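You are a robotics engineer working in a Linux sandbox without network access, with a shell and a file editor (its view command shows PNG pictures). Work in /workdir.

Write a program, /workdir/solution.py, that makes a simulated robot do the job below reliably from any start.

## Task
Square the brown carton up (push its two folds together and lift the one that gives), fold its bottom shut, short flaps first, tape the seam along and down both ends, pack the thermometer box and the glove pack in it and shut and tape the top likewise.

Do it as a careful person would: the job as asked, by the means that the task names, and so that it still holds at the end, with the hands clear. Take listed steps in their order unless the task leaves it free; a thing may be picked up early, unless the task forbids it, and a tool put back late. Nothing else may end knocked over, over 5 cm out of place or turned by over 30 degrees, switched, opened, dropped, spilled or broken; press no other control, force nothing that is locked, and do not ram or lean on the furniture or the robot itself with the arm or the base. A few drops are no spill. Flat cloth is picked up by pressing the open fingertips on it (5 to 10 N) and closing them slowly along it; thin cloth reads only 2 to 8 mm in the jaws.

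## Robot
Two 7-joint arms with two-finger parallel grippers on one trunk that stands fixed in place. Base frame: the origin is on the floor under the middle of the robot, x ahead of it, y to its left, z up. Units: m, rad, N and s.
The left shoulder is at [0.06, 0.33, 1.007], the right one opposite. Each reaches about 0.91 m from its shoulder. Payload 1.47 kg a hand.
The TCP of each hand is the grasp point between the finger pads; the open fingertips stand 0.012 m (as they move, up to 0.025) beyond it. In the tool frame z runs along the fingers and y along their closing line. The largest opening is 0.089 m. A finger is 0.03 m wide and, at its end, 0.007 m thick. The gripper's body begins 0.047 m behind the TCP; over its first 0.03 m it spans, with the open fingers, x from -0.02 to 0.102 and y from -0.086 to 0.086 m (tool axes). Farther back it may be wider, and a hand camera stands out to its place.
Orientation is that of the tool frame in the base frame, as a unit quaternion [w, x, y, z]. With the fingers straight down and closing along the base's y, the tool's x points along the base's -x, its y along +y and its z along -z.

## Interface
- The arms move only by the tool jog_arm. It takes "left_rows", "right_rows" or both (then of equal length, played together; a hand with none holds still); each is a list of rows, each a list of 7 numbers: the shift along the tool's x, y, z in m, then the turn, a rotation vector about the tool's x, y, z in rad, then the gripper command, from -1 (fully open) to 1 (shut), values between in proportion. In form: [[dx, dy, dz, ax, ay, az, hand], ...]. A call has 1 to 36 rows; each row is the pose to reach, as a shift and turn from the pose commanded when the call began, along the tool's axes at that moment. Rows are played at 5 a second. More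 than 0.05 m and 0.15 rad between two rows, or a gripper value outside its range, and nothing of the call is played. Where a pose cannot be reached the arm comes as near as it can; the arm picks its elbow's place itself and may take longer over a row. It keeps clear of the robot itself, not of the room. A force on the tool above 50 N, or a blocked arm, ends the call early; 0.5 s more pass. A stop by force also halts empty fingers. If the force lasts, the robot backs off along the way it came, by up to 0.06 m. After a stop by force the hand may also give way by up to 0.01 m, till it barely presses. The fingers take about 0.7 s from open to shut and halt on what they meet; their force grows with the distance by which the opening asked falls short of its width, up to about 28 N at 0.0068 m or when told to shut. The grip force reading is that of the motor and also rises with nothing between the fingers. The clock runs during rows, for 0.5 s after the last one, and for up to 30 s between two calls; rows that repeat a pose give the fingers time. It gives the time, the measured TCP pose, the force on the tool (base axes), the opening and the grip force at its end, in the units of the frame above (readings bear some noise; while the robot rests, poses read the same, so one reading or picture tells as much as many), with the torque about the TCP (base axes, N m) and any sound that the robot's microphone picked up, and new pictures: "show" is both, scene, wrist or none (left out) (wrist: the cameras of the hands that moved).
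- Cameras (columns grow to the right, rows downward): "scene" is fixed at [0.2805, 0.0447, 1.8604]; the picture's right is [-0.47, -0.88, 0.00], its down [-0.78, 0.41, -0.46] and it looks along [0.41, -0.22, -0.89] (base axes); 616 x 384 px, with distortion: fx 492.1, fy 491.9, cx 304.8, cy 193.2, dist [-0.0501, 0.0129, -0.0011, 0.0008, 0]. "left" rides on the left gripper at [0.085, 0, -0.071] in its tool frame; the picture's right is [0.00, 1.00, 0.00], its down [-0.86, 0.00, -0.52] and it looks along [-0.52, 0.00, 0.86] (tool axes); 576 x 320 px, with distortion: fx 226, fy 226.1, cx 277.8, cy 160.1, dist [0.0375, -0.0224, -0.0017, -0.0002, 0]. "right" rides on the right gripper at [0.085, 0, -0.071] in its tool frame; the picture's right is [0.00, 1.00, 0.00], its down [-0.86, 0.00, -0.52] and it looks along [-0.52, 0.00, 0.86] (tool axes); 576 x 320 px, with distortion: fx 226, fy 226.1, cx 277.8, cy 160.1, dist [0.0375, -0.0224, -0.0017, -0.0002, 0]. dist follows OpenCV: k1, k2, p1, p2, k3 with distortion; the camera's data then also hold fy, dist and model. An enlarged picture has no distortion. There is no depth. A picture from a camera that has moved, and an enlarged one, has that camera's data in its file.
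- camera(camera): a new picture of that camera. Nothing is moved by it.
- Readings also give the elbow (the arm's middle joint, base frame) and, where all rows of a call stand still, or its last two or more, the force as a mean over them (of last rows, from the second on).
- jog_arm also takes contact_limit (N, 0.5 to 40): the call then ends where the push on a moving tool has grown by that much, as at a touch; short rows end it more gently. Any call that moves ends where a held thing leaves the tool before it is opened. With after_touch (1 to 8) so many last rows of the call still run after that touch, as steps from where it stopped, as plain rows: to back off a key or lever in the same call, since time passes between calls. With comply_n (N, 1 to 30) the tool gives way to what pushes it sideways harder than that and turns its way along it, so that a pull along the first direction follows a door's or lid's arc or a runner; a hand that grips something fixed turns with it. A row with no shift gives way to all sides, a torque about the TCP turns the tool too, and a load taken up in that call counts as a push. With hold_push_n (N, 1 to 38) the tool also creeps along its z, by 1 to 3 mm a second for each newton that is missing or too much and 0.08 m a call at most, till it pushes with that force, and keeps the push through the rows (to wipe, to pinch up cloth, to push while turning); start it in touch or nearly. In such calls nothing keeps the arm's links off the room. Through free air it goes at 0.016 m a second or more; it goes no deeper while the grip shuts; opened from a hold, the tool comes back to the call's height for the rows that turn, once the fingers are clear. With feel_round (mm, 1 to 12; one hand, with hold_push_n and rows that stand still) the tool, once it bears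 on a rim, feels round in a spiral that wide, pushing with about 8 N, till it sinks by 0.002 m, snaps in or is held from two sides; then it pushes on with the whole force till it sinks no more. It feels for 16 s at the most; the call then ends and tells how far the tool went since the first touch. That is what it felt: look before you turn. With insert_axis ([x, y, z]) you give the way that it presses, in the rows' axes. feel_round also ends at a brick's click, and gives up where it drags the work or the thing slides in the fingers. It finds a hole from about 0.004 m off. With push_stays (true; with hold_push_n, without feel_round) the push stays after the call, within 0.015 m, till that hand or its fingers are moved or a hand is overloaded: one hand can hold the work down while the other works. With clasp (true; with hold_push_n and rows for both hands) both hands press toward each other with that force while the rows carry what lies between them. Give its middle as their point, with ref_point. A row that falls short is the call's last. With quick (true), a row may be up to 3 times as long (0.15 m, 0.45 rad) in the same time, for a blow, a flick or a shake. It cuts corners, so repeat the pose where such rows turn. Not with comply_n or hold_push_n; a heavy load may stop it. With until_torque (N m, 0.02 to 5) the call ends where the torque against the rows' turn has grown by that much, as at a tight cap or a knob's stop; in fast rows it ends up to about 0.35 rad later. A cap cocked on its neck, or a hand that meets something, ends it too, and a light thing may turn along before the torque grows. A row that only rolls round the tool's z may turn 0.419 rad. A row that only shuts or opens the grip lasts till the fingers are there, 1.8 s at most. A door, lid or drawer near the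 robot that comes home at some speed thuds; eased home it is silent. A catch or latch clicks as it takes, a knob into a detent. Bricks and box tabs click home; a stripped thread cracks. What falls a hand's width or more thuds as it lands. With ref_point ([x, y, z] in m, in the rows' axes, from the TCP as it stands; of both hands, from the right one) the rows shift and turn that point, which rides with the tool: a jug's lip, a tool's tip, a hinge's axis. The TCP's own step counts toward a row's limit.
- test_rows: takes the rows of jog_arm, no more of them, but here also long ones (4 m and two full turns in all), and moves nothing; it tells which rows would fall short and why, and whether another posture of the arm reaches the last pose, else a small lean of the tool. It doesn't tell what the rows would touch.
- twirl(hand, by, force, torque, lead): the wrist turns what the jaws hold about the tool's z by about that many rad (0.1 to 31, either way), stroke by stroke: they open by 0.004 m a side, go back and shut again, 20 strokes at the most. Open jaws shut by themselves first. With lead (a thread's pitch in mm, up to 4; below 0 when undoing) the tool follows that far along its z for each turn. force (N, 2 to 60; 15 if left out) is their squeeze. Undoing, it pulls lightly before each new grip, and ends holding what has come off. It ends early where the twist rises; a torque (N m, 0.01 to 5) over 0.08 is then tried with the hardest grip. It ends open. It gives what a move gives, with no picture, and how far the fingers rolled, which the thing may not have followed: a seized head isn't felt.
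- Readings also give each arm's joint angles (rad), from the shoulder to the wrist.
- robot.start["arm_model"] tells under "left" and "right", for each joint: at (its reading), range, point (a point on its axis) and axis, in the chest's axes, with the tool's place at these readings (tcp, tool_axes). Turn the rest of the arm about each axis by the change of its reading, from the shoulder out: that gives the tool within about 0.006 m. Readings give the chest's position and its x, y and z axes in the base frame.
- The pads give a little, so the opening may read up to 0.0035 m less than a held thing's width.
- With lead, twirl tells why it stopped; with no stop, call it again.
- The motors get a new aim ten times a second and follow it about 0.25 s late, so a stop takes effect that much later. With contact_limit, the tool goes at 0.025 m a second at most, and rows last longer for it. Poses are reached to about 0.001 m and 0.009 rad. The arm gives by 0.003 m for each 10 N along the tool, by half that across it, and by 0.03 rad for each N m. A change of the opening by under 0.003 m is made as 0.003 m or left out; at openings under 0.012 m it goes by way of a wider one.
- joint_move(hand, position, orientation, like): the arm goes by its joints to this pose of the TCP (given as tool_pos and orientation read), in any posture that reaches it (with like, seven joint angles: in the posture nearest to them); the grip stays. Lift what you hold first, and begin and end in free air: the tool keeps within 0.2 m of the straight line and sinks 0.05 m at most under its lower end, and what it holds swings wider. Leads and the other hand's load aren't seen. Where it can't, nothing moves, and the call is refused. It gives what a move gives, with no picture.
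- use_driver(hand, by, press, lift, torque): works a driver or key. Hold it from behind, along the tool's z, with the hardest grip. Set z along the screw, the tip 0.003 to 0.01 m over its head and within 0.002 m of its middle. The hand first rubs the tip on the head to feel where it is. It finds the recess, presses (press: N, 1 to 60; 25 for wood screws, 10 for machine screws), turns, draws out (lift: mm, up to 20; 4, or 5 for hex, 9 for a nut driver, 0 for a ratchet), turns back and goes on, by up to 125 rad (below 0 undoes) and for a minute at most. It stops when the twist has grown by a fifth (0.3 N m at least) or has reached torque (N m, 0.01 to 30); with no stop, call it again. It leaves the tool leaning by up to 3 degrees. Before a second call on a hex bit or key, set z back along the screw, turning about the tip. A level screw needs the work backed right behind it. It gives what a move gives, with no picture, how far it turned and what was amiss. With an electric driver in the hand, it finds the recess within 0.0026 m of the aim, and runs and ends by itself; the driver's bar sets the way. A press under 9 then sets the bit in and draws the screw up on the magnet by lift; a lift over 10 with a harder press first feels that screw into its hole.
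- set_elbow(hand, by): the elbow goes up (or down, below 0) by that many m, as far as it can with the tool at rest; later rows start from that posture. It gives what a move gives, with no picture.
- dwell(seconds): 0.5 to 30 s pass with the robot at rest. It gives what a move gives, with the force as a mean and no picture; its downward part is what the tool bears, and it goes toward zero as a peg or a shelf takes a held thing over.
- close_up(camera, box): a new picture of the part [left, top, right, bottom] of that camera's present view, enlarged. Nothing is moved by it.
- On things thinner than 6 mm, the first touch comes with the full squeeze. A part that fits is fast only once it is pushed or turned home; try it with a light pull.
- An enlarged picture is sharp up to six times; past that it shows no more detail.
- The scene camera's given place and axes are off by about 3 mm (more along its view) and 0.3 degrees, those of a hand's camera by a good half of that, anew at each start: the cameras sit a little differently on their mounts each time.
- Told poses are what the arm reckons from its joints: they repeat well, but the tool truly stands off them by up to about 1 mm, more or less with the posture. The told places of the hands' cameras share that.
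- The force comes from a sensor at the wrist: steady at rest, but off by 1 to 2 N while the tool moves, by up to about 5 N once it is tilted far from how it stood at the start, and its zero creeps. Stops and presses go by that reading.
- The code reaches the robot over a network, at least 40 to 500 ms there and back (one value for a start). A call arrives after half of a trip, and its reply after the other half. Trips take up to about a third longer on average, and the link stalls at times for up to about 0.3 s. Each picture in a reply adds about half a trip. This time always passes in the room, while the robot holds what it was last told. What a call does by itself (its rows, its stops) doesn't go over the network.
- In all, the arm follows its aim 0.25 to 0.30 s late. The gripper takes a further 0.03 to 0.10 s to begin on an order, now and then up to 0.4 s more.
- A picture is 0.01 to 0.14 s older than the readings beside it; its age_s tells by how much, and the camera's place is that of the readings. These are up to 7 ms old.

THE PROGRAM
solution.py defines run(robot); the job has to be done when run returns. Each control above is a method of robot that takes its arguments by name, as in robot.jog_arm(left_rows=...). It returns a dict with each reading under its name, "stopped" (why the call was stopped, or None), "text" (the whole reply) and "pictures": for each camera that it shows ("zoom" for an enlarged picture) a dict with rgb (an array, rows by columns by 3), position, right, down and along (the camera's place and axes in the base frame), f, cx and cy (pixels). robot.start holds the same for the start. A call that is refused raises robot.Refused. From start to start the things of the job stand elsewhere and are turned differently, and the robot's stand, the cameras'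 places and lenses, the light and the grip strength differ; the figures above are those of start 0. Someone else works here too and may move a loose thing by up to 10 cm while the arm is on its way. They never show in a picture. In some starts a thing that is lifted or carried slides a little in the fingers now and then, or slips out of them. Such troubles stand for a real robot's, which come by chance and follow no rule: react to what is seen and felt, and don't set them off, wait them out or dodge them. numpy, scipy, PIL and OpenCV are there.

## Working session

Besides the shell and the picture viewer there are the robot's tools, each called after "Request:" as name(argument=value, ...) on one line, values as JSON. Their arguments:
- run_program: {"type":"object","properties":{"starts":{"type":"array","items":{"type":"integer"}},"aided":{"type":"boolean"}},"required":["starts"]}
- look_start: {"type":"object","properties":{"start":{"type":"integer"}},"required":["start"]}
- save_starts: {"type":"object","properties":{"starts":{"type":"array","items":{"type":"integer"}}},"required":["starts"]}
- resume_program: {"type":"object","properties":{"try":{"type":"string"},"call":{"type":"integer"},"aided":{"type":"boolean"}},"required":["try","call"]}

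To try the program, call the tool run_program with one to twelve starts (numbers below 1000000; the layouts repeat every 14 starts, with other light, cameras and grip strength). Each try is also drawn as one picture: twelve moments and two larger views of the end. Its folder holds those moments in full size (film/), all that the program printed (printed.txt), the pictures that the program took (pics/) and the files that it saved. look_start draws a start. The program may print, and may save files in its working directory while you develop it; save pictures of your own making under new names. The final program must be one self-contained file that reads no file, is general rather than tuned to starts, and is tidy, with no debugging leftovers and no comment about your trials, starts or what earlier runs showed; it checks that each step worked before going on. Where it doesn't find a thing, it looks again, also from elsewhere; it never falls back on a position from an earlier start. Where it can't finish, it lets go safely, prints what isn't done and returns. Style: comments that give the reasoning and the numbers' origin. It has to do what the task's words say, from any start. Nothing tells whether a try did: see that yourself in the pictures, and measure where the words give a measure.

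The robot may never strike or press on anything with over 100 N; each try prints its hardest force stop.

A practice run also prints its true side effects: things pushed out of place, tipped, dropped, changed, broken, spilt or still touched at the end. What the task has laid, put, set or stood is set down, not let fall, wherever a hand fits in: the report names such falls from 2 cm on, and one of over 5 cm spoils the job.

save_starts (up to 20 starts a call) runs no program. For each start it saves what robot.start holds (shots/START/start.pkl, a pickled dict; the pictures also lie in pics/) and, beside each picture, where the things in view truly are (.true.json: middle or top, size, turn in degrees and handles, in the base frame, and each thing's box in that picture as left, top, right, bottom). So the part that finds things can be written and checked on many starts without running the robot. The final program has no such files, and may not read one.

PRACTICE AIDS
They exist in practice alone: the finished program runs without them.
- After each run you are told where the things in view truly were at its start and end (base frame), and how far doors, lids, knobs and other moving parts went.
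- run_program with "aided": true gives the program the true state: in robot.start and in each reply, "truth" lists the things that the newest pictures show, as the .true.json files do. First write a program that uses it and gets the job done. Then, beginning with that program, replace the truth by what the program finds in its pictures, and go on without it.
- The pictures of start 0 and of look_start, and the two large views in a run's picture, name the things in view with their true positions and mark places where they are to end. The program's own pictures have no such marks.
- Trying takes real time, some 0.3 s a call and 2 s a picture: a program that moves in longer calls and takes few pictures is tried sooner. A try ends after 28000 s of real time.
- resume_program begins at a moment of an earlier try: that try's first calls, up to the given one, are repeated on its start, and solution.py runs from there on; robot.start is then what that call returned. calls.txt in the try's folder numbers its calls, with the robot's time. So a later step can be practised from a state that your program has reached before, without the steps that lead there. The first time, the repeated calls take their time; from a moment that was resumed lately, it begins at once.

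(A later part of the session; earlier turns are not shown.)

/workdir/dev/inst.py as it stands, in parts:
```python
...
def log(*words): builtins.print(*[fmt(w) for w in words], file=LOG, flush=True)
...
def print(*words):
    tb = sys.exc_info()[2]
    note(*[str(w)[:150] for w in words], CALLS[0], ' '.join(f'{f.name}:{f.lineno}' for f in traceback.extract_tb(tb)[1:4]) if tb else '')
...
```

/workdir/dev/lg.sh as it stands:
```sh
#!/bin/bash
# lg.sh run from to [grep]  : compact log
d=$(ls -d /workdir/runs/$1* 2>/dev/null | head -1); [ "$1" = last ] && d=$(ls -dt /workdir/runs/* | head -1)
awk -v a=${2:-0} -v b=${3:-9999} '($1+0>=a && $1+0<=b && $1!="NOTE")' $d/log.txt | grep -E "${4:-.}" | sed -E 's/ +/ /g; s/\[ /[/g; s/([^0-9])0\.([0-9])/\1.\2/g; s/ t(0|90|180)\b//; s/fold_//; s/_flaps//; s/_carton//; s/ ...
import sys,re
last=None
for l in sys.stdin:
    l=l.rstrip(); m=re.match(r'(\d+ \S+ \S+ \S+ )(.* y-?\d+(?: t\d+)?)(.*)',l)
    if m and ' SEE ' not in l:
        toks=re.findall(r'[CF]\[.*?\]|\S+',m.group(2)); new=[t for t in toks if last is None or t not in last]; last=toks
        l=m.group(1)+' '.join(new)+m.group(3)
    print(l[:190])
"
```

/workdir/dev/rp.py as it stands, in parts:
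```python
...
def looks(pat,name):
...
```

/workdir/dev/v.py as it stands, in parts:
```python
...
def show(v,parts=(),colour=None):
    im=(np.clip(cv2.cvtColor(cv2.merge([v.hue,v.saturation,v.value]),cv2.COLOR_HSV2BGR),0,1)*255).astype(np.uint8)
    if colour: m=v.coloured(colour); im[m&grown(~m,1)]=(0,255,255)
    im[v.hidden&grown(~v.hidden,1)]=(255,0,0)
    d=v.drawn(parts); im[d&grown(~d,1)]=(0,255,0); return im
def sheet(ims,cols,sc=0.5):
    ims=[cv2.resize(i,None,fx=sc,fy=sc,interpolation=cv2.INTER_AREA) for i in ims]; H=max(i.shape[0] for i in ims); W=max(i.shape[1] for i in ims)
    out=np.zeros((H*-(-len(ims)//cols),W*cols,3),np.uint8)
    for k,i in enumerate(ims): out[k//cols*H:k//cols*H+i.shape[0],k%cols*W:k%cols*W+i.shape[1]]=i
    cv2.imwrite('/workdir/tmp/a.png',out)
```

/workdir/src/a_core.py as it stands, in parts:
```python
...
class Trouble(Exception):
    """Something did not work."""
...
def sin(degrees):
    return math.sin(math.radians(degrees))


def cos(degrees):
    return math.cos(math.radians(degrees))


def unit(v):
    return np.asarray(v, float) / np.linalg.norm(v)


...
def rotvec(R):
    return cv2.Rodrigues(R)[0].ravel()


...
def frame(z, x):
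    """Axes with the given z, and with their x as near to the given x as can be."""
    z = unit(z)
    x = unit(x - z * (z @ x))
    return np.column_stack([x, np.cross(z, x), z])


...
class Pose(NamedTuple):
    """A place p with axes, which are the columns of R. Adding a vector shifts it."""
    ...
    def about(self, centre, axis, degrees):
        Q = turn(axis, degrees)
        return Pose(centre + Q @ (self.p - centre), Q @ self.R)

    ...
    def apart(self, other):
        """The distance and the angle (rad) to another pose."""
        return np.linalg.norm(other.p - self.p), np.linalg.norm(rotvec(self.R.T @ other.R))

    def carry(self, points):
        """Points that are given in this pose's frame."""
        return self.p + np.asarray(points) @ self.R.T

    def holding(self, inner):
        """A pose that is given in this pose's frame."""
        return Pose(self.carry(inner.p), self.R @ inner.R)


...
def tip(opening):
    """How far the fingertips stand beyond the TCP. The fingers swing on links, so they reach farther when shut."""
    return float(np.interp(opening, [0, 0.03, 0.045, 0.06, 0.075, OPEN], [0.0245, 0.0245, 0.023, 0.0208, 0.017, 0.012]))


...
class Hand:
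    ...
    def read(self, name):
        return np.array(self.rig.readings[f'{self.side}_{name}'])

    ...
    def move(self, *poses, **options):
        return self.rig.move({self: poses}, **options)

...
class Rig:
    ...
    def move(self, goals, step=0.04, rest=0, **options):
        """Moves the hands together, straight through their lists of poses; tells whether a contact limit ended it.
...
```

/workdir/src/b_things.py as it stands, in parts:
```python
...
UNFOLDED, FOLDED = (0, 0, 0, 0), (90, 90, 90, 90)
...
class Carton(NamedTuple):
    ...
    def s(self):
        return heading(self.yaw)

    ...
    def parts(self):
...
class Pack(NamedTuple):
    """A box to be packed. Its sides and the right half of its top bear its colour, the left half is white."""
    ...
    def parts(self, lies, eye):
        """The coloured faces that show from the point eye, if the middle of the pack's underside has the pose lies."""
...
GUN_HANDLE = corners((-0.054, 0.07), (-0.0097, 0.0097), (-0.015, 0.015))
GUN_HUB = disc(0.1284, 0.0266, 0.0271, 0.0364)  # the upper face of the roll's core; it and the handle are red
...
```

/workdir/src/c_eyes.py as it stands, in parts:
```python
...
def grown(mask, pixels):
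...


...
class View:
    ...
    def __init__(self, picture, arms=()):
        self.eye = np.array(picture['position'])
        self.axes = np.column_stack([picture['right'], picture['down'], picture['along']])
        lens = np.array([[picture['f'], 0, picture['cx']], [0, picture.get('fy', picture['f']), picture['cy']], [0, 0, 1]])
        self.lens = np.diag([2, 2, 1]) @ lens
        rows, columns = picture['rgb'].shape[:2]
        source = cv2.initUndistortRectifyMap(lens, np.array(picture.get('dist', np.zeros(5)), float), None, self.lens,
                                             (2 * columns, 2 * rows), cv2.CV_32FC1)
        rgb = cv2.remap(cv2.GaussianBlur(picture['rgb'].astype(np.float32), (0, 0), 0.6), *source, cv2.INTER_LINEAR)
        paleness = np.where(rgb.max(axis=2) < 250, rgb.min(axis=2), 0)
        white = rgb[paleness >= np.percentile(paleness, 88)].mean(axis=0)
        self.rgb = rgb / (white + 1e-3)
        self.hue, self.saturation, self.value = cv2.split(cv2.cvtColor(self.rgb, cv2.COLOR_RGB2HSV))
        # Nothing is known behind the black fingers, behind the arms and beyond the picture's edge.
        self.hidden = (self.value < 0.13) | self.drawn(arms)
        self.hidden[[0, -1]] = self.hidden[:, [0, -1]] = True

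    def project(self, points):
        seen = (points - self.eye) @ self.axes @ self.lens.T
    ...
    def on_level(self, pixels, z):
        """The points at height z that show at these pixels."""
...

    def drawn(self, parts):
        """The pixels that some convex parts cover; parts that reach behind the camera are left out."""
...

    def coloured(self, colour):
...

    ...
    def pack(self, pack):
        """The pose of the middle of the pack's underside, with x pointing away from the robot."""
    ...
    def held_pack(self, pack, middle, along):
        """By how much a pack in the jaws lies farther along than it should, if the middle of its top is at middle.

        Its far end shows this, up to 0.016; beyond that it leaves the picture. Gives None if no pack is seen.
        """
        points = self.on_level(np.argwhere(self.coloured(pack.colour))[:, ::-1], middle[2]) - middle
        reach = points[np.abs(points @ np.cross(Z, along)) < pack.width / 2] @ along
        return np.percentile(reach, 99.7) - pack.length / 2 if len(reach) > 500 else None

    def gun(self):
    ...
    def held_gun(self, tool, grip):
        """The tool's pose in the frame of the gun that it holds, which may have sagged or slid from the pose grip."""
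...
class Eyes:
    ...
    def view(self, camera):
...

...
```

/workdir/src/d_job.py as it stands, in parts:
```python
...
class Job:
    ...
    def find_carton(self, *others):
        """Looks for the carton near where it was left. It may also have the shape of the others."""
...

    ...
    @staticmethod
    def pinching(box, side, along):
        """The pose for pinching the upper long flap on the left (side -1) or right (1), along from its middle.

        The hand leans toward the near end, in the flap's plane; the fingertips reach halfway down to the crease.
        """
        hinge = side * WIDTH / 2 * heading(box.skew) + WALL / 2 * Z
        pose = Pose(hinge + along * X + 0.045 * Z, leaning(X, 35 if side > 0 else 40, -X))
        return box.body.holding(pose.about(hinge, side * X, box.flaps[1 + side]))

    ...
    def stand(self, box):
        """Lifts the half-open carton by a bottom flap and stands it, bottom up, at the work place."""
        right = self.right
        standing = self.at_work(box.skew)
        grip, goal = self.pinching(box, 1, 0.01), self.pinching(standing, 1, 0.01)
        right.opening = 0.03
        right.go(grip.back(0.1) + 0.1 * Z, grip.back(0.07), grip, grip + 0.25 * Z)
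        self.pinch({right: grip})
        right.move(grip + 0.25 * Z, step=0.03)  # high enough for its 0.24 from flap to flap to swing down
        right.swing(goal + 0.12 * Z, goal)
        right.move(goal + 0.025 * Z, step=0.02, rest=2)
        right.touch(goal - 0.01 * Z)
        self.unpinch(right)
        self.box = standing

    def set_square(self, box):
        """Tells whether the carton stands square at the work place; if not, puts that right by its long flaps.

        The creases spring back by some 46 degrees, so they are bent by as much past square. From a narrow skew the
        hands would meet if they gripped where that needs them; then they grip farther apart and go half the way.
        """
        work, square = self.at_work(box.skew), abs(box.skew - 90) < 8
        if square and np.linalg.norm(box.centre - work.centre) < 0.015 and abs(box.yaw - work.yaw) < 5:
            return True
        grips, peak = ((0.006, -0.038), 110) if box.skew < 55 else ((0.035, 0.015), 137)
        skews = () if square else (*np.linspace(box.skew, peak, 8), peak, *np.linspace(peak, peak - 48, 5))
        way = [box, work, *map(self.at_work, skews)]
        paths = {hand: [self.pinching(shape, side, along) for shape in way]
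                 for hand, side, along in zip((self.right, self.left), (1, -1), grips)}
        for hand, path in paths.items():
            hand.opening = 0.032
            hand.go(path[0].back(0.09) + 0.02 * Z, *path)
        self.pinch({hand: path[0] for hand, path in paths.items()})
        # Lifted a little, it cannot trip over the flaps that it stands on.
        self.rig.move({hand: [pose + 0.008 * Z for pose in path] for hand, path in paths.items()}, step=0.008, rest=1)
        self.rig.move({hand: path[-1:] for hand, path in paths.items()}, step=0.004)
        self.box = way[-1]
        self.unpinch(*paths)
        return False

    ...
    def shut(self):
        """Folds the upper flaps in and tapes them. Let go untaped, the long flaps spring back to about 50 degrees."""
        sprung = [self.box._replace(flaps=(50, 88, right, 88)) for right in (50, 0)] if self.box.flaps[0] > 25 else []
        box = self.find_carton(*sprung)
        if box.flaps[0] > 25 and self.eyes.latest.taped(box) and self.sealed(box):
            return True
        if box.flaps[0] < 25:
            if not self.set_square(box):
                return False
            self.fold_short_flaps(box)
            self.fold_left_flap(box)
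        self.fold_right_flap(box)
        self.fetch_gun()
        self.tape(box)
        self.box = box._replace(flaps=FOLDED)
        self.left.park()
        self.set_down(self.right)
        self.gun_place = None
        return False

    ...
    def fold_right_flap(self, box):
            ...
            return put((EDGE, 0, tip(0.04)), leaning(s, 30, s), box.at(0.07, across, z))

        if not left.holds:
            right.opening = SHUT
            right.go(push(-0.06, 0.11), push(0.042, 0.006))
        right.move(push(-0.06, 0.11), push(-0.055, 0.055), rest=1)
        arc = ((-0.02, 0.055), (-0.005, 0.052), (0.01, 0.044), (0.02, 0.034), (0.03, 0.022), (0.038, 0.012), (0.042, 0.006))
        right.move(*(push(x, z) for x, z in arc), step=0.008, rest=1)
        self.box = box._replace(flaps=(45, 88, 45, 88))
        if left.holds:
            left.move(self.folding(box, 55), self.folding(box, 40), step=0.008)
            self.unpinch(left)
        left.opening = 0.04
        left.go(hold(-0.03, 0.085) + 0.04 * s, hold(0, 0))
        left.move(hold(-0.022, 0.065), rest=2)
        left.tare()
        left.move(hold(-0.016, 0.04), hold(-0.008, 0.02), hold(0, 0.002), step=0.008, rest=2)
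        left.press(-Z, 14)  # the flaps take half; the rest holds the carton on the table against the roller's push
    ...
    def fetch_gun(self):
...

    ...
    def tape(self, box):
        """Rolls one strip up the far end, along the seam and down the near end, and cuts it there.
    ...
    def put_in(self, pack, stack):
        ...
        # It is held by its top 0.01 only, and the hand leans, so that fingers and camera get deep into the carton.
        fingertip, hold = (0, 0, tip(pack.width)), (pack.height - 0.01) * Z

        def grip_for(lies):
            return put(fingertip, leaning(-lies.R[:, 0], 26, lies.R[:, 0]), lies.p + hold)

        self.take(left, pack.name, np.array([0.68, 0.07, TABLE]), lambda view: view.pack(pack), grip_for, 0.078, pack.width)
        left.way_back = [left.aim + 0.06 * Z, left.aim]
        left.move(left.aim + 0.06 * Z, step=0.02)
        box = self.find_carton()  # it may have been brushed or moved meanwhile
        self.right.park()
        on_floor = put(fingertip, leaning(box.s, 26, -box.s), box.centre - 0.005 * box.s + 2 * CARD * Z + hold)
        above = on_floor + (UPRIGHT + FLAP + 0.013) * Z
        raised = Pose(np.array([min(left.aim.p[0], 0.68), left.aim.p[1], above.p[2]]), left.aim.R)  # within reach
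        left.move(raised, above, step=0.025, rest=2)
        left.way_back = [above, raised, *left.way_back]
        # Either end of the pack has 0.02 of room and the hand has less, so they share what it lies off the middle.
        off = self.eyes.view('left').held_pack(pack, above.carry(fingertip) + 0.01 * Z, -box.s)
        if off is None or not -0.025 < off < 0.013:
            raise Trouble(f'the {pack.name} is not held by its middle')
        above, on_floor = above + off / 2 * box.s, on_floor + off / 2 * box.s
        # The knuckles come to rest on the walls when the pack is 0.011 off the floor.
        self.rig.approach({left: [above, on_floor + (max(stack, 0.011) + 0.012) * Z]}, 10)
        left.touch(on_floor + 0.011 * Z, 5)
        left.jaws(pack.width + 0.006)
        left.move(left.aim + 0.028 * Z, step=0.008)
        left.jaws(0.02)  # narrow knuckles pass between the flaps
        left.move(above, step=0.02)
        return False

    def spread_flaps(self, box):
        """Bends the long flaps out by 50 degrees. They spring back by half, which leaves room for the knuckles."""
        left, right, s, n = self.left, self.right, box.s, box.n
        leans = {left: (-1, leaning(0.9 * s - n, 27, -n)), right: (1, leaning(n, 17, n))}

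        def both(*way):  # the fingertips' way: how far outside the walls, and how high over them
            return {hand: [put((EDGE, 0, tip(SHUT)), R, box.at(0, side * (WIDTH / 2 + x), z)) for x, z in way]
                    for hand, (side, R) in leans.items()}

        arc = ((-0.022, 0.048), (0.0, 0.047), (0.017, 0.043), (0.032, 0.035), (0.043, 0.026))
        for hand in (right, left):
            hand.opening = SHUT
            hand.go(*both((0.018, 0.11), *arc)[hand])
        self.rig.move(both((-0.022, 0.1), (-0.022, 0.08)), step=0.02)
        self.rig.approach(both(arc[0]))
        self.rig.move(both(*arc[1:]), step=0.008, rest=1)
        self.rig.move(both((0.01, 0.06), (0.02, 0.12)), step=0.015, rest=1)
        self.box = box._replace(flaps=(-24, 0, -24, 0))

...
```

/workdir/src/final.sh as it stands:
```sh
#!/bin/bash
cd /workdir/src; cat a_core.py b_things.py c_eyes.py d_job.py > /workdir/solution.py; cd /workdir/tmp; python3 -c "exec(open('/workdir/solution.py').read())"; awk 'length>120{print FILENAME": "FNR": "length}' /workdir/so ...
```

```bash
cd /workdir; cat tmp/q2.py; cat dev/v.py | head -20; cat dev/v7.py; python3 tmp/q2.py 058_start125:19,058_start125:20,058_start130:8,058_start130:9
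```

```text
exec(open('/workdir/dev/rp.py').read())
ims=[]
for want in sys.argv[1].split(','):
  run,n=want.split(':')
  for tag,cam,mk,a,k,T in looks(run,'carton'):
    if tag==want:
        v=mk(); b=v.carton(*a); t=true_carton(T,a[0]); im=show(v,(b or a[0]).parts(),'brown'); c=v.project(a[0].body.p).astype(int); x0,y0=max(0,c[0]-300),max(0,c[1]-250); ims.append(im[y0:y0+500,x0:x0+600]); print(tag,b and (b.centre-t.centre,np.round(b.flaps)),np.round(a[0].flaps),t and t.flaps)
sheet(ims,4,.6)
import pickle, json, glob, time, sys
for f in ('a_core','b_things','c_eyes'): exec(open(f'/workdir/src/{f}.py').read())
np.set_printoptions(precision=3, suppress=True, linewidth=170)
def load(i): return pickle.load(open(f'/workdir/shots/{i}/start.pkl','rb'))
def lp(path):
    d=json.load(open(path[:-4]+'.json')); d={k:(np.array(v) if isinstance(v,list) else v) for k,v in d.items()}
    d['rgb']=cv2.imread(path)[:,:,::-1].copy(); return d
def tr(i,cam='scene'):
    d=json.load(open(f'/workdir/shots/{i}/pics/000_{cam}.true.json')); return {t['name']:t for t in (d if isinstance(d,list) else d.get('things',d))}
def yaw_of(P): return np.degrees(np.arctan2(P.R[1,0],P.R[0,0]))
def show(v,parts=(),colour=None):
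    im=(np.clip(cv2.cvtColor(cv2.merge([v.hue,v.saturation,v.value]),cv2.COLOR_HSV2BGR),0,1)*255).astype(np.uint8)
    if colour: m=v.coloured(colour); im[m&grown(~m,1)]=(0,255,255)
    im[v.hidden&grown(~v.hidden,1)]=(255,0,0)
    d=v.drawn(parts); im[d&grown(~d,1)]=(0,255,0); return im
def sheet(ims,cols,sc=0.5):
    ims=[cv2.resize(i,None,fx=sc,fy=sc,interpolation=cv2.INTER_AREA) for i in ims]; H=max(i.shape[0] for i in ims); W=max(i.shape[1] for i in ims)
    out=np.zeros((H*-(-len(ims)//cols),W*cols,3),np.uint8)
    for k,i in enumerate(ims): out[k//cols*H:k//cols*H+i.shape[0],k%cols*W:k%cols*W+i.shape[1]]=i
    cv2.imwrite('/workdir/tmp/a.png',out)
exec(open('/workdir/dev/rp.py').read())
from multiprocessing import Pool
L=[x for x in looks(sys.argv[1],'carton') if x[3][0].deck!=LYING and true_carton(x[5],x[3][0]) is not None]
def one(i):
    tag,cam,mk,a,k,T=L[i]; v=mk(); like=a[0]; t=true_carton(T,like)
    if like.deck==UPRIGHT:   # start from an unbiased belief
        a=[like._replace(centre=t.centre+[.004,.004,0],flaps=tuple(np.round(np.nan_to_num(t.flaps)/24)*24) if t.flaps[0]<20 else like.flaps),*a[1:]] if len(sys.argv)>2 else a
    b=v.carton(*a); cam='near' if v.eye[2]<1.15 else cam
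    if b is None: return tag,cam,like.deck,like.flaps[0],99,99,99,99
    return tag,cam,like.deck,like.flaps[0],1000*np.linalg.norm(b.centre-t.centre),abs(b.yaw-t.yaw),abs(b.skew-t.skew),np.nanmax(np.abs(np.r_[0,np.array(b.flaps)-t.flaps]))
with Pool(4) as p: R=p.map(one,range(len(L)))
for name,sel in (('bottom open',lambda r:r[2]==BOTTOM_UP and r[3]<25),('bottom shut',lambda r:r[2]==BOTTOM_UP and r[3]>=25 and r[1]!='near'),('near',lambda r:r[1]=='near'),('up straight',lambda r:r[2]==UPRIGHT and -10<r[3]<25),('up spread',lambda r:r[2]==UPRIGHT and r[3]<=-10),('up shut',lambda r:r[2]==UPRIGHT and r[3]>=25 and r[1]!='near')):
    E=np.array([r[4:] for r in R if sel(r)]); print(name,len(E),'med',np.median(E,0).round(1),'p90',np.percentile(E,90,axis=0).round(1),'max',E.max(0).round(1))
print([(r[0][4:].replace('start',''),round(r[4]),round(r[7])) for r in sorted(R,key=lambda r:-r[4])[:14]])
058_start125:19 (array([-0.   ,  0.007,  0.   ]), array([ 4., -2.,  9., -2.])) [0 0 0 0] (0.4, 0.0, -0.1, -0.0)
058_start125:20 (array([-0.   ,  0.004,  0.   ]), array([ 2., -3., 15., -0.])) [ 4. -2.  9. -2.] (0.4, 0.0, -0.1, -0.0)
058_start130:8 (array([0.005, 0.001, 0.   ]), array([ 4., -1.,  6.,  3.])) [ 2. -2. -1.  3.] (1.4, -0.2, -0.9, 0.0)
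058_start130:9 (array([ 0.005, -0.   ,  0.   ]), array([ 3., -2., 10.,  3.])) [ 4. -1.  6.  3.] (1.4, -0.2, -0.9, 0.0)
```

View /workdir/tmp/a.png

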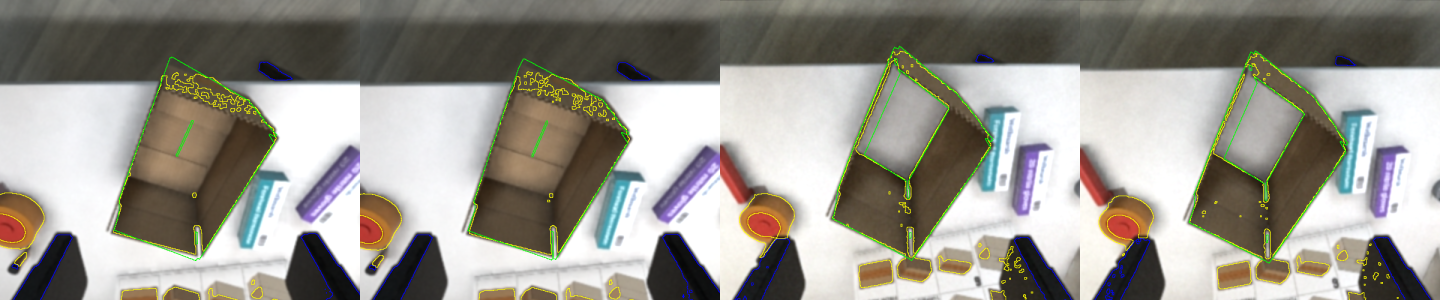

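```bash
cd /workdir; f() { sed -E 's/[a-z][BT]-?[0-9]+ ?//g; s/sk[0-9]+ ?//' | awk 'NF>4'; }; dev/lg.sh 058_start124 134 200 'Gun|gun' | f | sed -E 's/(Th|Gl)\([^)]*\) ?//g' | grep -E "Gun|gun|STOP"; echo; dev/lg.sh 058_start131 130 260 'SEE|TAPE|STOP|rip|snap|thud' | f | sed -E 's/(Th|Gl)\([^)]*\) ?//g' | sed -E 's/^[0-9]+ TAPE//' | cut -c1-130; grep TAPE runs/058_start131/log.txt | awk '$1<262{printf "%s:%s ", $1,$5}'
```

```text
134 take:1324 [2,-1,14]41 [-1,0,2]22 Gun(.759,-.621,.749,28,0) C[.594 -.188 .841] y154
135 fetch_gun:1115 [2,-1,13]41 [0,0,-5]22 Gun(.759,-.621,.899,28,0)
136 tape:1138 [2,-1,6]40 [-1,0,-1]0 Gun(.783,-.566,.749,44,0) thud STOP  6 (right hand): the held thing left
139 let_go:1368 [1,0,0]40 [-1,0,0]0 C[.59 -.186 .841] y153 STOP  3 (left hand): the held thing left
159 SEE 13 right gun [.727 -.645 .749] y44.2 | [[.727 -.643 .749]] 44.
162 SEE 14 right gun [.728 -.641 .749] y44.1 | [[.727 -.643 .749]] 44.
165 take:1324 [2,-1,13]41 [-2,0,1]22 Gun(.782,-.564,.749,44,0)
166 fetch_gun:1115 [2,-1,12]41 [-1,0,-4]22 Gun(.782,-.564,.898,44,0)
167 tape:1138 [1,0,12]41 [0,0,-4]22 Gun(.689,-.400,1.019,42,93)
168 tape:1140 [3,-1,14]41 [-1,0,-4]22 Gun(.689,-.400,1.020,41,93) C[.593 -.184 .841]
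169 SEE 15 right held_gun None
170 release:1359 [-1,1,2]40 [-1,0,-4]22 Gun(.689,-.400,1.019,41,93) C[.59 -.18 .844]
173 set_down:1346 [0,0,0]40 [-1,0,-4]22 Gun(.761,-.619,.896,28,3) F[.621 -.116 .841]
174 set_down:1347 [0,0,0]40 [0,0,-4]22 Gun(.761,-.620,.770,28,3)
175 set_down:1348 [0,1,0]40 [-1,0,-3]22 Gun(.761,-.620,.754,28,2) STOP  9 (right hand): the force on the to
176 set_down:1349 [0,0,0]40 [-1,0,0]47 Gun(.761,-.623,.749,29,0)
195 SEE 17 right gun [.688 -.685 .749] y29.6 | [[.688 -.684 .749]] 29.
198 SEE 18 right gun [.69 -.682 .749] y29.2 | [[.688 -.684 .749]] 29.

135 SEE 12 right held_gun [-.002 -0. .001] rot-4.7
137 SEE 13 right held_gun [-.004 -.001 .001] rot-5.4
146 tape:1156 [0,-1,12]41 [0,0,6]22 Gun(.760,-.249,1.049,-60,88) C[.633 -.186 .841] y157 r
148 tape:1158 [0,-2,12]41 [-1,0,8]22 Gun(.672,-.210,1.049,-55,88) rr
161 tape:1174 [5,-1,16]0 [0,2,9]22 Gun(.510,-.137,1.043,-27,89) rrrr
162 tape:1174 [5,0,16]0 [1,1,8]22 Gun(.462,-.117,1.034,-27,89) r
167 tape:1179 [1,0,15]0 [4,0,0]22 Gun(.462,-.115,1.017,-27,88) C[.636 -.187 .841] r
170 tape:1181 [-2,1,14]0 [5,0,0]22 Gun(.465,-.116,.975,-27,88) C[.637 -.187 .841] y158 r
171 tape:1182 [-2,1,14]0 [5,-1,-2]22 Gun(.492,-.128,.989,-28,88) C[.638 -.186 .841] snap
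178 set_down:1348 [0,0,0]0 [0,0,2]22 Gun(.738,-.626,.750,21,2) C[.635 -.184 .841] STOP  12 (right hand): the force on the t
183 SEE 14 right carton [.634 -.185] y157.9 d.17 [85, 90, 90, 90] | sk87 C[.635 -.184 .841] y158
 -.090 .000 1.97
 -.060 .000 1.93
 -.030 .000 1.98
 .000 .000 2.01
 .030 .000 1.94
 .060 .000 1.78
 .090 .000 1.51
186 SEE 15 right carton [.634 -.182] y156.6 d.17 [85, 90, 85, 90] | sk87 C[.635 -.184 .841] y158
 -.010 .000 2.02
 -.030 .000 1.97
 -.050 .000 2.14
 -.070 .000 1.97
 -.090 .000 2.06
 -.108 -.012 .98
 -.108 -.030 1.00
201 SEE 16 right gun [.658 -.677 .749] y21.1 | [[.658 -.676 .749]] 21.
204 SEE 17 right gun [.658 -.676 .749] y20.5 | [[.658 -.676 .749]] 21.
210 SEE 18 right held_gun [-.007 -0. .002] rot-7.2
212 SEE 19 right held_gun [-.006 0. .005] rot-5.4
216 tape:1151 [3,-1,13]41 [-4,0,0]22 Gun(.782,-.249,.991,-35,89) C[.635 -.186 .841] r
218 tape:1153 [3,-1,13]41 [-4,1,2]22 Gun(.781,-.249,1.037,-36,89) rr
221 tape:1156 [2,-1,13]41 [-1,0,7]22 Gun(.766,-.241,1.049,-34,89) r
222 tape:1158 [2,-1,13]41 [-1,0,8]22 Gun(.675,-.205,1.049,-32,90) rr
235 tape:1174 [7,-1,18]0 [-1,1,7]22 Gun(.511,-.137,1.043,-23,90) C[.635 -.188 .841] rrrr
236 tape:1174 [7,-1,18]0 [-1,1,7]22 Gun(.466,-.120,1.035,-23,90) r
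240 tape:1179 [2,0,16]0 [3,0,0]22 Gun(.462,-.117,1.015,-23,89) C[.638 -.188 .841] y159 r
242 tape:1181 [0,0,16]0 [5,0,1]22 Gun(.464,-.117,.975,-23,89) C[.639 -.188 .841] r
243 tape:1182 [-2,1,15]0 [4,0,-1]22 Gun(.492,-.130,.988,-23,89) C[.64 -.188 .841] snap
249 set_down:1347 [0,-1,0]0 [0,1,4]0 Gun(.713,-.669,.749,1,0) C[.637 -.185 .841] y160 thud STOP  4 (right hand): the held thing le
253 SEE 20 right carton [.637 -.186] y159.4 d.17 [86, 90, 90, 90] | sk87 C[.637 -.185 .841] y160
 -.090 .000 1.98
 -.060 .000 2.04
 -.030 .000 1.95
 .000 .000 1.96
 .030 .000 1.76
 .060 .000 1.64
 .090 .000 1.58
256 SEE 21 right carton [.637 -.183] y158.1 d.17 [87, 90, 84, 90] | sk87 C[.637 -.185 .841] y160
 -.010 .000 1.96
 -.030 .000 1.90
 -.050 .000 2.01
 -.070 .000 2.03
 -.090 .000 1.96
 -.108 -.012 1.74
 -.108 -.030 1.70
260 SEE 22 left carton [.637 -.185] y160.1 d.17 [75, 90, 90, 90] | sk87 C[.637 -.185 .841] y160
 .010 .000 1.99
 .030 .000 1.98
 .050 .000 1.98
 .070 .000 1.94
 .090 .000 1.99
 .108 -.012 2.41
 .108 -.030 2.18
183:1.97 183:1.93 183:1.98 183:2.01 183:1.94 183:1.78 183:1.51 186:2.02 186:1.97 186:2.14 186:1.97 186:2.06 186:0.98 186:1.00 253:1.98 253:2.04 253:1.95 253:1.96 253:1.76 253:1.64 253:1.58 256:1.96 256:1.90 256:2.01 256:2.03 256:1.96 256:1.74 256:1.70 260:1.99 260:1.98 260:1.98 260:1.94 260:1.99 260:2.41 260:2.18 
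```

```bash
cd /workdir; f() { sed -E 's/[a-z][BT]-?[0-9]+ ?//g; s/sk[0-9]+ ?//; s/Gun\([^)]*\) ?//g; s/[CF]\[.*//'; }; dev/lg.sh 058_start131 320 362 | f | grep -E "Th|pack"; echo; dev/lg.sh 058_start127 248 310 | f | grep -E "Th|pack|pull" | grep -v "pull_clear.*[0-9] $"; echo;  dev/lg.sh 058_start128 230 310 | f | grep -E "Th|Gl|pack"
```

```text
320 SEE 28 left pack [.731 .011 .72 ] y-5.5 | [.73 .013 .74 ] -6.
321 take:1323 [-1,-2,0]78 [1,-2,-2]0 Th(.789,.007,.740,-5,0) Gl(.664,.148,.739,-27,0) 
324 put_in:1261 [-2,-1,-2]55 [1,-3,-2]0 Th(.788,.007,.799,-5,0)
325 find:858 [-1,-1,-2]55 [1,-2,-2]89 Th(.788,.007,.800,-5,0)
329 put_in:1267 [-1,-1,-2]55 [0,-3,-2]89 Th(.683,-.215,.931,-26,4)
330 SEE 30 left held_pack .013
332 set_down:1347 [-1,-1,0]0 [0,-3,-2]89 Th(.761,.006,.740,-6,0) 
339 SEE 32 left pack [.743 .006 .72 ] y-6.2 | [.761 .006 .74 ] -6.
342 SEE 33 left pack [.761 .005 .72 ] y-5.8 | [.761 .006 .74 ] -6.
345 take:1324 [-1,-1,1]55 [0,-2,-2]89 Th(.761,.005,.740,-6,0)
346 put_in:1261 [-1,-1,-2]55 [1,-2,-2]89 Th(.761,.005,.799,-6,0)
347 find:858 [-1,-1,-2]55 [0,-2,-2]89 Th(.761,.005,.800,-6,0) 
350 put_in:1267 [-1,-1,-2]55 [0,-2,-1]89 Th(.632,-.191,.936,-26,0)
351 SEE 35 left held_pack 0.
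352 put_in:1275 [-1,-1,-2]55 [0,-2,-1]89 Th(.632,-.191,.770,-26,0)
354 put_in:1276 [-1,-1,0]55 [0,-2,-2]89 Th(.632,-.192,.762,-26,0) 
355 put_in:1277 [-3,-1,1]60 [0,-2,-2]89 Th(.631,-.191,.747,-26,0) 

248 SEE 22 left pack [.791 -.029 .72 ] y2.8 | [.79 -.027 .74 ] 3.
249 take:1323 [0,0,0]78 [1,-2,1]0 Th(.731,-.035,.740,3,0) Gl(.735,.070,.739,-7,0) 
250 take:1324 [0,0,0]78 [1,-2,1]0 Th(.703,-.039,.740,3,0)
251 take:1324 [0,0,3]56 [1,-3,1]0 Th(.703,-.036,.740,5,0)
252 put_in:1261 [0,1,-1]56 [1,-3,1]0 Th(.704,-.036,.798,5,0)
256 put_in:1263 [-1,1,-1]56 [1,-2,1]89 Th(.704,-.036,.798,5,1) 
257 put_in:1267 [0,0,-2]56 [1,-3,1]89 Th(.535,-.150,.933,-21,1) 
258 SEE 24 left held_pack -.078
259 set_down:1346 [0,0,-1]56 [1,-3,1]89 Th(.535,-.150,.934,-21,1)
260 set_down:1347 [0,0,-2]56 [1,-3,1]89 Th(.704,-.036,.762,5,1)
261 set_down:1348 [-1,1,0]56 [1,-3,1]89 Th(.703,-.036,.740,5,0) STOP  11 (left hand): the force on the to
271 SEE 26 left pack [.696 -.037 .72 ] y4.7 | [.703 -.036 .74 ] 5.
280 pull_clear:1339 [3,-1,7]79 [0,-3,1]89 Th(.704,-.036,.740,5,0)
281 pull_clear:1340 [-1,2,6]78 [0,-3,1]89 Th(.701,.001,.740,4,0)
282 pull_clear:1341 [0,0,0]78 [0,-3,1]89 Th(.700,.003,.740,4,0)
287 SEE 27 left pack [.692 .002 .72 ] y4.0 | [.7 .003 .74 ] 4.
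290 SEE 28 left pack [.702 .001 .72 ] y4.0 | [.7 .003 .74 ] 4.
293 take:1324 [0,-1,4]56 [0,-3,1]89 Th(.701,.001,.740,3,0) Gl(.737,.067,.739,-5,0)
294 put_in:1261 [0,0,-2]56 [0,-2,1]89 Th(.699,.002,.796,3,0)
295 find:858 [0,0,-2]56 [1,-2,1]89 Th(.700,.001,.797,3,0) 
298 put_in:1267 [0,0,-2]55 [1,-3,1]89 Th(.603,-.190,.933,-16,0)
299 SEE 30 left held_pack -.003
300 put_in:1275 [0,0,-2]55 [0,-2,1]89 Th(.605,-.191,.767,-17,0) 
301 put_in:1275 [0,0,-2]55 [1,-3,1]89 Th(.605,-.191,.768,-17,0)
302 put_in:1276 [-1,1,3]55 [1,-3,1]89 Th(.605,-.192,.760,-16,0)
303 put_in:1277 [-1,0,0]62 [0,-3,1]89 Th(.603,-.192,.747,-15,0) 
304 put_in:1278 [0,0,0]63 [0,-3,1]89 Th(.602,-.191,.747,-15,0)

230 take:1323 [0,-1,0]78 [0,0,0]0 Th(.753,.037,.740,-5,0) Gl(.705,.138,.739,-2,0) 
233 put_in:1261 [0,0,1]0 [0,0,0]0 Th(.751,.037,.740,-3,0) STOP  4 (left hand): the held thing left
241 SEE 23 left pack None
243 SEE 24 left pack [.736 .039 .72 ] y-3.2 | [.751 .037 .74 ] -3.
246 SEE 25 left pack [.751 .037 .72 ] y-2.8 | [.751 .037 .74 ] -3.
249 take:1324 [0,-1,2]55 [0,0,0]89 Th(.751,.036,.740,-3,0)
250 put_in:1261 [-1,0,-2]55 [0,0,0]89 Th(.750,.036,.799,-3,0)
251 find:858 [0,0,-1]55 [0,0,0]89 Th(.750,.037,.799,-3,0)
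254 put_in:1267 [0,0,-1]55 [0,0,0]89 Th(.597,-.188,.929,-22,1) 
255 SEE 27 left held_pack -.005
256 put_in:1275 [-1,0,-1]55 [0,0,0]89 Th(.599,-.188,.762,-22,1)
258 put_in:1276 [0,0,0]55 [0,0,0]89 Th(.600,-.189,.754,-22,1) STOP  5 (left hand): the force on the too
259 put_in:1277 [-1,0,1]61 [0,0,0]89 Th(.598,-.189,.747,-22,0) 
260 put_in:1278 [0,0,0]62 [0,0,0]89 Th(.597,-.188,.747,-22,0) 
271 SEE 30 left pack [.695 .138 .72 ] y-1.9 | [.705 .138 .739] -2.
274 SEE 31 left pack [.706 .138 .72 ] y-1.9 | [.705 .138 .739] -2.
277 take:1324 [1,0,4]53 [0,0,-1]89 Gl(.706,.138,.739,-2,0)
278 put_in:1261 [0,0,0]53 [0,0,-1]89 Gl(.705,.137,.798,-2,0)
279 find:858 [0,0,-1]53 [0,0,0]89 Gl(.705,.138,.798,-2,0)
282 put_in:1267 [0,0,0]0 [0,0,0]89 Gl(.696,.139,.739,-1,0) thud STOP  6 (left hand): the held thing left
289 SEE 34 left pack [.686 .138 .72 ] y-.9 | [.696 .139 .739] -1.
292 SEE 35 left pack [.696 .139 .72 ] y-1.2 | [.696 .139 .739] -1.
296 put_in:1261 [0,-1,0]53 [0,0,0]89 Gl(.695,.138,.798,-1,0)
297 find:858 [0,-1,0]53 [0,0,0]89 Gl(.695,.139,.799,-1,0)
300 put_in:1267 [0,-1,0]53 [0,0,0]89 Gl(.592,-.186,.935,-23,0) 
301 SEE 37 left held_pack -.003
302 put_in:1275 [0,0,0]53 [0,0,0]89 Gl(.594,-.187,.797,-23,0)
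303 put_in:1276 [0,-1,1]53 [0,0,0]89 Gl(.595,-.188,.786,-23,0) STOP  7 (left hand): the force on the too
```

```bash
cd /workdir; f() { sed -E 's/[a-z][BT]-?[0-9]+ ?//g; s/sk[0-9]+ ?//; s/(Th|Gl)\([^)]*\) ?//g'; }; dev/lg.sh 058_start131 90 148 'SEE.*carton|tape:' | f; cat > tmp/q3.py <<'E'
exec(open('/workdir/dev/rp.py').read())
ims=[]
for want in sys.argv[1].split(','):
  run,n=want.split(':')
  for name in ('held_gun','pack','gun'):
   for tag,cam,mk,a,k,T in looks(run,name):
    if tag==want:
        v=mk(); r=getattr(v,name)(*a); print(tag,name,r and r.p)
        if name=='held_gun': g=r or a[1]; ims.append(show(v,[a[0].carry((GUN_HUB-g.p)@g.R)],'red'))
        elif name=='pack': ims.append(show(v,a[0].parts(r,v.eye) if r else (),a[0].colour))
        else: ims.append(show(v,[r.carry(GUN_HANDLE),r.carry(GUN_HUB)] if r else (),'red'))
sheet(ims,2,.55)
E
python3 tmp/q3.py 058_start124:15,058_start128:23,058_start131:12,058_start131:13
```

```text
91 SEE 9 right carton [.633 -.19 ] y155.8 d.17 [3, -1, 0, 2] | sk87 C[.632 -.189 .841] y155
134 tape:1138 [1,-1,12]41 [0,3,-4]22 Gun(.742,-.399,1.019,38,94) C[.633 -.186 .841] y157
136 tape:1147 [1,-1,13]41 [0,3,-4]22 Gun(.800,-.266,.989,-60,89)
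138 tape:1147 [1,-1,13]41 [0,2,-4]22 Gun(.789,-.262,.992,-77,88)
139 tape:1151 [1,-1,13]41 [-1,0,0]22 Gun(.783,-.259,.992,-74,88)
140 tape:1151 [1,-1,13]42 [-2,0,0]22 Gun(.778,-.258,.992,-56,88)
141 tape:1151 [1,-1,13]42 [-4,0,0]22 Gun(.776,-.257,.993,-50,88)
142 tape:1151 [2,-1,13]42 [-5,0,0]22 Gun(.775,-.258,.994,-48,88) C[.633 -.186 .842]
143 tape:1153 [1,-1,12]42 [-3,0,3]22 Gun(.774,-.256,1.041,-48,88) C[.633 -.186 .841]
144 tape:1154 [1,-1,12]41 [0,0,0]22 Gun(.760,-.249,1.056,-63,88)
145 tape:1156 [1,-1,12]41 [0,0,0]22 Gun(.760,-.249,1.051,-63,88)
146 tape:1156 [0,-1,12]41 [0,0,6]22 Gun(.760,-.249,1.049,-60,88) r
147 tape:1156 [0,-1,12]41 [0,0,8]22 Gun(.759,-.250,1.049,-57,88)
148 tape:1158 [0,-2,12]41 [-1,0,8]22 Gun(.672,-.210,1.049,-55,88) rr
058_start124:15 held_gun None
058_start128:23 pack None
058_start131:12 held_gun [ 0.043 -0.     0.006]
058_start131:13 held_gun [ 0.041 -0.001  0.006]
```

View /workdir/tmp/a.png

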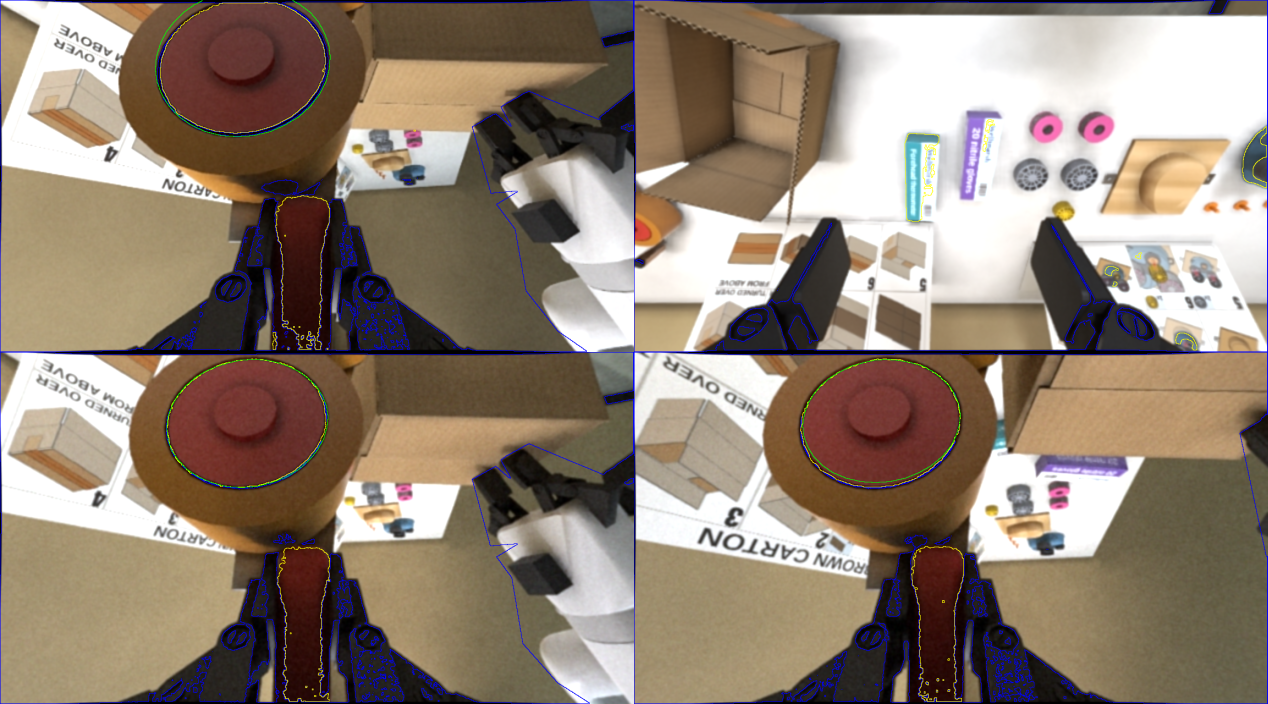

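```bash
cd /workdir; python3 - <<'E'
p='src/c_eyes.py'; s=open(p).read()
a="""        # Nothing is known behind the black fingers, behind the arms and beyond the picture's edge.
        self.hidden = (self.value < 0.13) | self.drawn(arms)
"""
b="""        # Nothing is known behind the black fingers, behind the arms and beyond the picture's edge.
        # A thin black line is a gap and hides nothing.
        black = grown(~grown(~grown(self.value < 0.13, 2), 7), 5)
        self.hidden = black | self.drawn(arms)
"""
assert a in s; open(p,'w').write(s.replace(a,b))
E
cat > tmp/d3.py <<'E'
import re,glob,numpy as np
E=[]
for d in sorted(glob.glob('/workdir/runs/05[478]*')):
    last=None; out=[]
    for l in open(d+'/log.txt'):
        m=re.search(r'SEE \d+ \w+ carton \[ *(\S+) +(\S+) *\] y(\S+)',l)
        if m: last=[float(x) for x in m.groups()]; done=False
        m=re.search(r'^\d+ tape:.* C\[ *(\S+) +(\S+) +\S+ *\] y(\S+)',l)
        if m and not done:
            x,y,yaw=map(float,m.groups()); yaw=yaw%180; done=True
            a=np.radians(last[2]); n=np.array([-np.sin(a),np.cos(a)]); e=(np.array(last[:2])-[x,y])@n; r=np.radians(last[2]-yaw)*.108
            E.append((e-r,e+r,d[-3:]))
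A=np.array([e[:2] for e in E])*1000; print(len(A),A.mean(0),A.std(0),[(round(e[0]*1e3),round(e[1]*1e3),e[2]) for e in sorted(E,key=lambda e:-max(abs(e[0]),abs(e[1])))[:12]])
E
python3 tmp/d3.py; cat > tmp/d4.py <<'E'
exec(open('/workdir/dev/rp.py').read())
from multiprocessing import Pool
L=list(looks(sys.argv[1],'held_gun'))
def one(i):
    tag,cam,mk,a,k,T=L[i]; r=mk().held_gun(a[0],GUN_GRIP); t=[x for x in T if x['name']=='red tape gun']
    if r is None: return tag,None
    gun=a[0].holding(Pose(-r.R.T@r.p,r.R.T))
    return tag,np.degrees(rotvec(r.R@GUN_GRIP.R.T))[1],(np.array(t[0]['handles'][0])-gun.p)@gun.R*1000 if t else None,(np.array(t[0]['centre'])-gun.p)@gun.R*1000 if t else None
GUN_GRIP = Pose(np.array([0.045, 0, 0.005]), frame((sin(46), 0, -cos(46)), X))
with Pool(4) as p: R=p.map(one,range(len(L)))
print([r[0] for r in R if r[1] is None]); R=[r for r in R if r[1] is not None and r[2] is not None]
H=np.array([r[2] for r in R]); C=np.array([r[3] for r in R]); print(len(R),'handle',H.mean(0),H.std(0),'centre',C.mean(0),C.std(0))
roll=H[:,2]+(C[:,2]-H[:,2])*235/C[:,0].mean(); print('roller lateral',roll.mean().round(1),roll.std().round(1),np.abs(roll).max().round(1)); print([(r[0][9:],round(r[1],1),round(x)) for r,x in zip(R,roll) if '131' in r[0] or '124' in r[0] or abs(x)>6])
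E
python3 tmp/d4.py 057,058
```

```text
64 [4.75125341 2.11231558] [1.80566243 1.76995916] [(9, 3, '111'), (8, 3, '118'), (8, 4, '117'), (7, 5, '106'), (7, 3, '111'), (7, 7, '117'), (7, 3, '100'), (7, 1, '117'), (7, 2, '114'), (6, 3, '112'), (6, 3, '125'), (6, 3, '110')]
[]
70 handle [-0.318  0.56   0.303] [1.092 1.411 1.695] centre [93.327 17.324  1.383] [1.13  1.475 1.655]
roller lateral 3.0 1.9 6.8
[('117:35', np.float64(-2.7), 6), ('117:39', np.float64(-2.6), 7), ('117:35', np.float64(-2.1), 6), ('124:15', np.float64(-3.9), -1), ('124:19', np.float64(-1.0), -1), ('124:20', np.float64(-1.2), -2), ('124:42', np.float64(-1.3), -1), ('124:43', np.float64(-1.3), 2), ('131:12', np.float64(-4.3), 4), ('131:13', np.float64(-4.2), 4), ('131:18', np.float64(-5.6), 3), ('131:19', np.float64(-5.7), 4), ('131:46', np.float64(-2.9), 4), ('131:47', np.float64(-3.0), 6)]
```

```bash
cd /workdir/src; python3 - <<'E'
def edit(p,pairs):
    s=open(p).read()
    for a,b in pairs:
        assert s.count(a)==1,a
        s=s.replace(a,b)
    open(p,'w').write(s)
edit('d_job.py',[
("""    def pinching(box, side, along):
        \"\"\"The pose for pinching the upper long flap on the left (side -1) or right (1), along from its middle.

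        The hand leans toward the near end, in the flap's plane; the fingertips reach halfway down to the crease.
""","""    def pinching(box, side, along, bend):
        \"\"\"The pose for pinching the upper long flap on the left (side -1) or right (1), along from its middle.

        The hand leans toward the near end, in the flap's plane; the fingertips reach halfway down to the crease.
"""),
("pose.about(hinge, side * X, box.flaps[1 + side]))","pose.about(hinge, side * X, bend))"),
("grip, goal = self.pinching(box, 1, 0.01), self.pinching(standing, 1, 0.01)","grip, goal = (self.pinching(shape, 1, 0.01, box.flaps[2]) for shape in (box, standing))"),
("""        paths = {hand: [self.pinching(shape, side, along) for shape in way]
""","""        # Holding the flaps at least 4 degrees out keeps the wrists 0.02 apart.
        paths = {hand: [self.pinching(shape, side, along, min(box.flaps[1 + side], -4)) for shape in way]
"""),
("""        self.fetch_gun()
        self.tape(box)
        self.box = box._replace(flaps=FOLDED)
""","""        self.fetch_gun()
        self.tape(self.box)
        self.box = self.box._replace(flaps=FOLDED)
"""),
("""        self.box = box._replace(flaps=(45, 88, 45, 88))
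""","""        self.box = box._replace(flaps=(45, 88, 45, 88), centre=box.centre - 0.005 * n)  # the push shifts it that far
"""),
("""        left.move(left.aim + 0.06 * Z, step=0.02)
        box = self.find_carton()""","""        left.move(left.aim + 0.06 * Z, step=0.02, rest=1)
        self.off_middle(pack)
        box = self.find_carton()"""),
("""        off = self.eyes.view('left').held_pack(pack, above.carry(fingertip) + 0.01 * Z, -box.s)
        if off is None or not -0.025 < off < 0.013:
            raise Trouble(f'the {pack.name} is not held by its middle')
        above, on_floor = above + off / 2 * box.s, on_floor + off / 2 * box.s
""","""        shift = self.off_middle(pack) / 2 * box.s
        above, on_floor = above + shift, on_floor + shift
"""),
("""    def spread_flaps(self, box):""","""    def off_middle(self, pack):
        \"\"\"How far ahead of its proper place the pack lies in the left hand. Much of that would let it tip out.\"\"\"
        tool = self.left.pose
        off = self.eyes.view('left').held_pack(pack, tool.carry((0, 0, tip(pack.width))) + 0.01 * Z,
                                               unit(tool.R[:, 0] * (X + Y)))
        if off is None or abs(off) > 0.025:
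            raise Trouble(f'the {pack.name} is not held by its middle')
        return off

    def spread_flaps(self, box):"""),
])
edit('c_eyes.py',[
("""        Its far end shows this, up to 0.016; beyond that it leaves the picture. Gives None if no pack is seen.
        \"\"\"
        points = self.on_level(np.argwhere(self.coloured(pack.colour))[:, ::-1], middle[2]) - middle
        reach = points[np.abs(points @ np.cross(Z, along)) < pack.width / 2] @ along
        return np.percentile(reach, 99.7) - pack.length / 2 if len(reach) > 500 else None
""","""        Its far end shows this. Gives None if that is not seen; it leaves the picture's top at about 0.015.
        \"\"\"
        pixels = np.argwhere(self.coloured(pack.colour))[:, ::-1]
        points = self.on_level(pixels, middle[2]) - middle
        own = np.abs(points @ np.cross(Z, along)) < pack.width / 2
        if own.sum() < 500 or np.percentile(pixels[own, 1], 0.3) < 5:
            return None
        return np.percentile(points[own] @ along, 99.7) - pack.length / 2
""")])
E
cd ..; cat > tmp/d5.py <<'E'
exec(open('/workdir/dev/rp.py').read())
out=[]
for tag,cam,mk,a,k,T in looks('057,058','held_pack'):
    a=[Pack(*a[0]),*a[1:]]; v=mk(); r=v.held_pack(*a); px=np.argwhere(v.coloured(a[0].colour)); pts=v.on_level(px[:,::-1],a[1][2])-a[1]; own=np.abs(pts@np.cross(Z,a[2]))<a[0].width/2
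    out.append(f"{tag[9:]}={'None' if r is None else round(r*1000)}/{np.percentile(px[own,0],.3):.0f}")
print(*out)
E
python3 tmp/d5.py; python3 dev/v7.py 057,058
```

```text
111:23=1/68 111:29=0/94 112:23=-2/80 112:29=0/99 113:22=-1/70 113:28=-1/95 114:26=-3/82 114:32=-1/100 115:25=-1/73 115:31=0/96 116:23=-4/87 116:29=-1/99 117:24=0/69 117:30=0/92 118:23=1/68 118:29=1/89 119:23=0/75 119:29=-1/94 120:23=0/72 120:29=-8/129 120:34=0/93 121:22=-3/80 121:28=-2/99 122:22=0/66 122:28=-1/88 117:24=0/69 117:30=-1/90 123:24=0/74 123:30=0/95 124:31=-3/83 124:37=0/92 126:23=0/71 126:29=0/95 127:24=-78/400 127:30=-3/83 127:36=-1/96 128:27=-5/92 128:37=-3/102 129:26=-1/77 129:32=-1/101 131:30=13/5 131:35=0/64 131:41=0/88 132:23=0/72 132:29=-1/93 133:23=-2/75 133:29=-2/95
bottom open 116 med [2.8 0.4 1.2 2.3] p90 [ 5.2  0.9  2.1 10.3] max [11.5  1.4  3.  29. ]
bottom shut 50 med [2.7 0.3 2.  6.4] p90 [4.1 0.6 3.5 8. ] max [ 5.1  0.7  4.6 12.4]
near 91 med [3.  0.4 1.  6.2] p90 [ 5.1  1.4  2.2 24. ] max [99. 99. 99. 99.]
up straight 53 med [2.9 0.3 3.6 3.4] p90 [ 6.   0.5  6.5 14.7] max [ 7.9  0.8  7.5 21.5]
up spread 99 med [2.1 0.2 0.8 1.5] p90 [3.7 0.5 1.7 3.6] max [6.  0.6 2.  7.2]
up shut 24 med [2.8 0.2 0.7 0.8] p90 [4.8 0.6 2.  6.7] max [5.9 0.7 2.7 9.7]
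[('128:15', 99, 99), ('117:6', 12, 17), ('122:8', 8, 5), ('131:24', 8, 7), ('121:17', 8, 4), ('122:7', 7, 6), ('122:9', 7, 5), ('117:18', 7, 5), ('125:19', 7, 9), ('115:39', 7, 0), ('119:8', 6, 14), ('114:39', 6, 10), ('114:18', 6, 10), ('117:18', 6, 3)]
```

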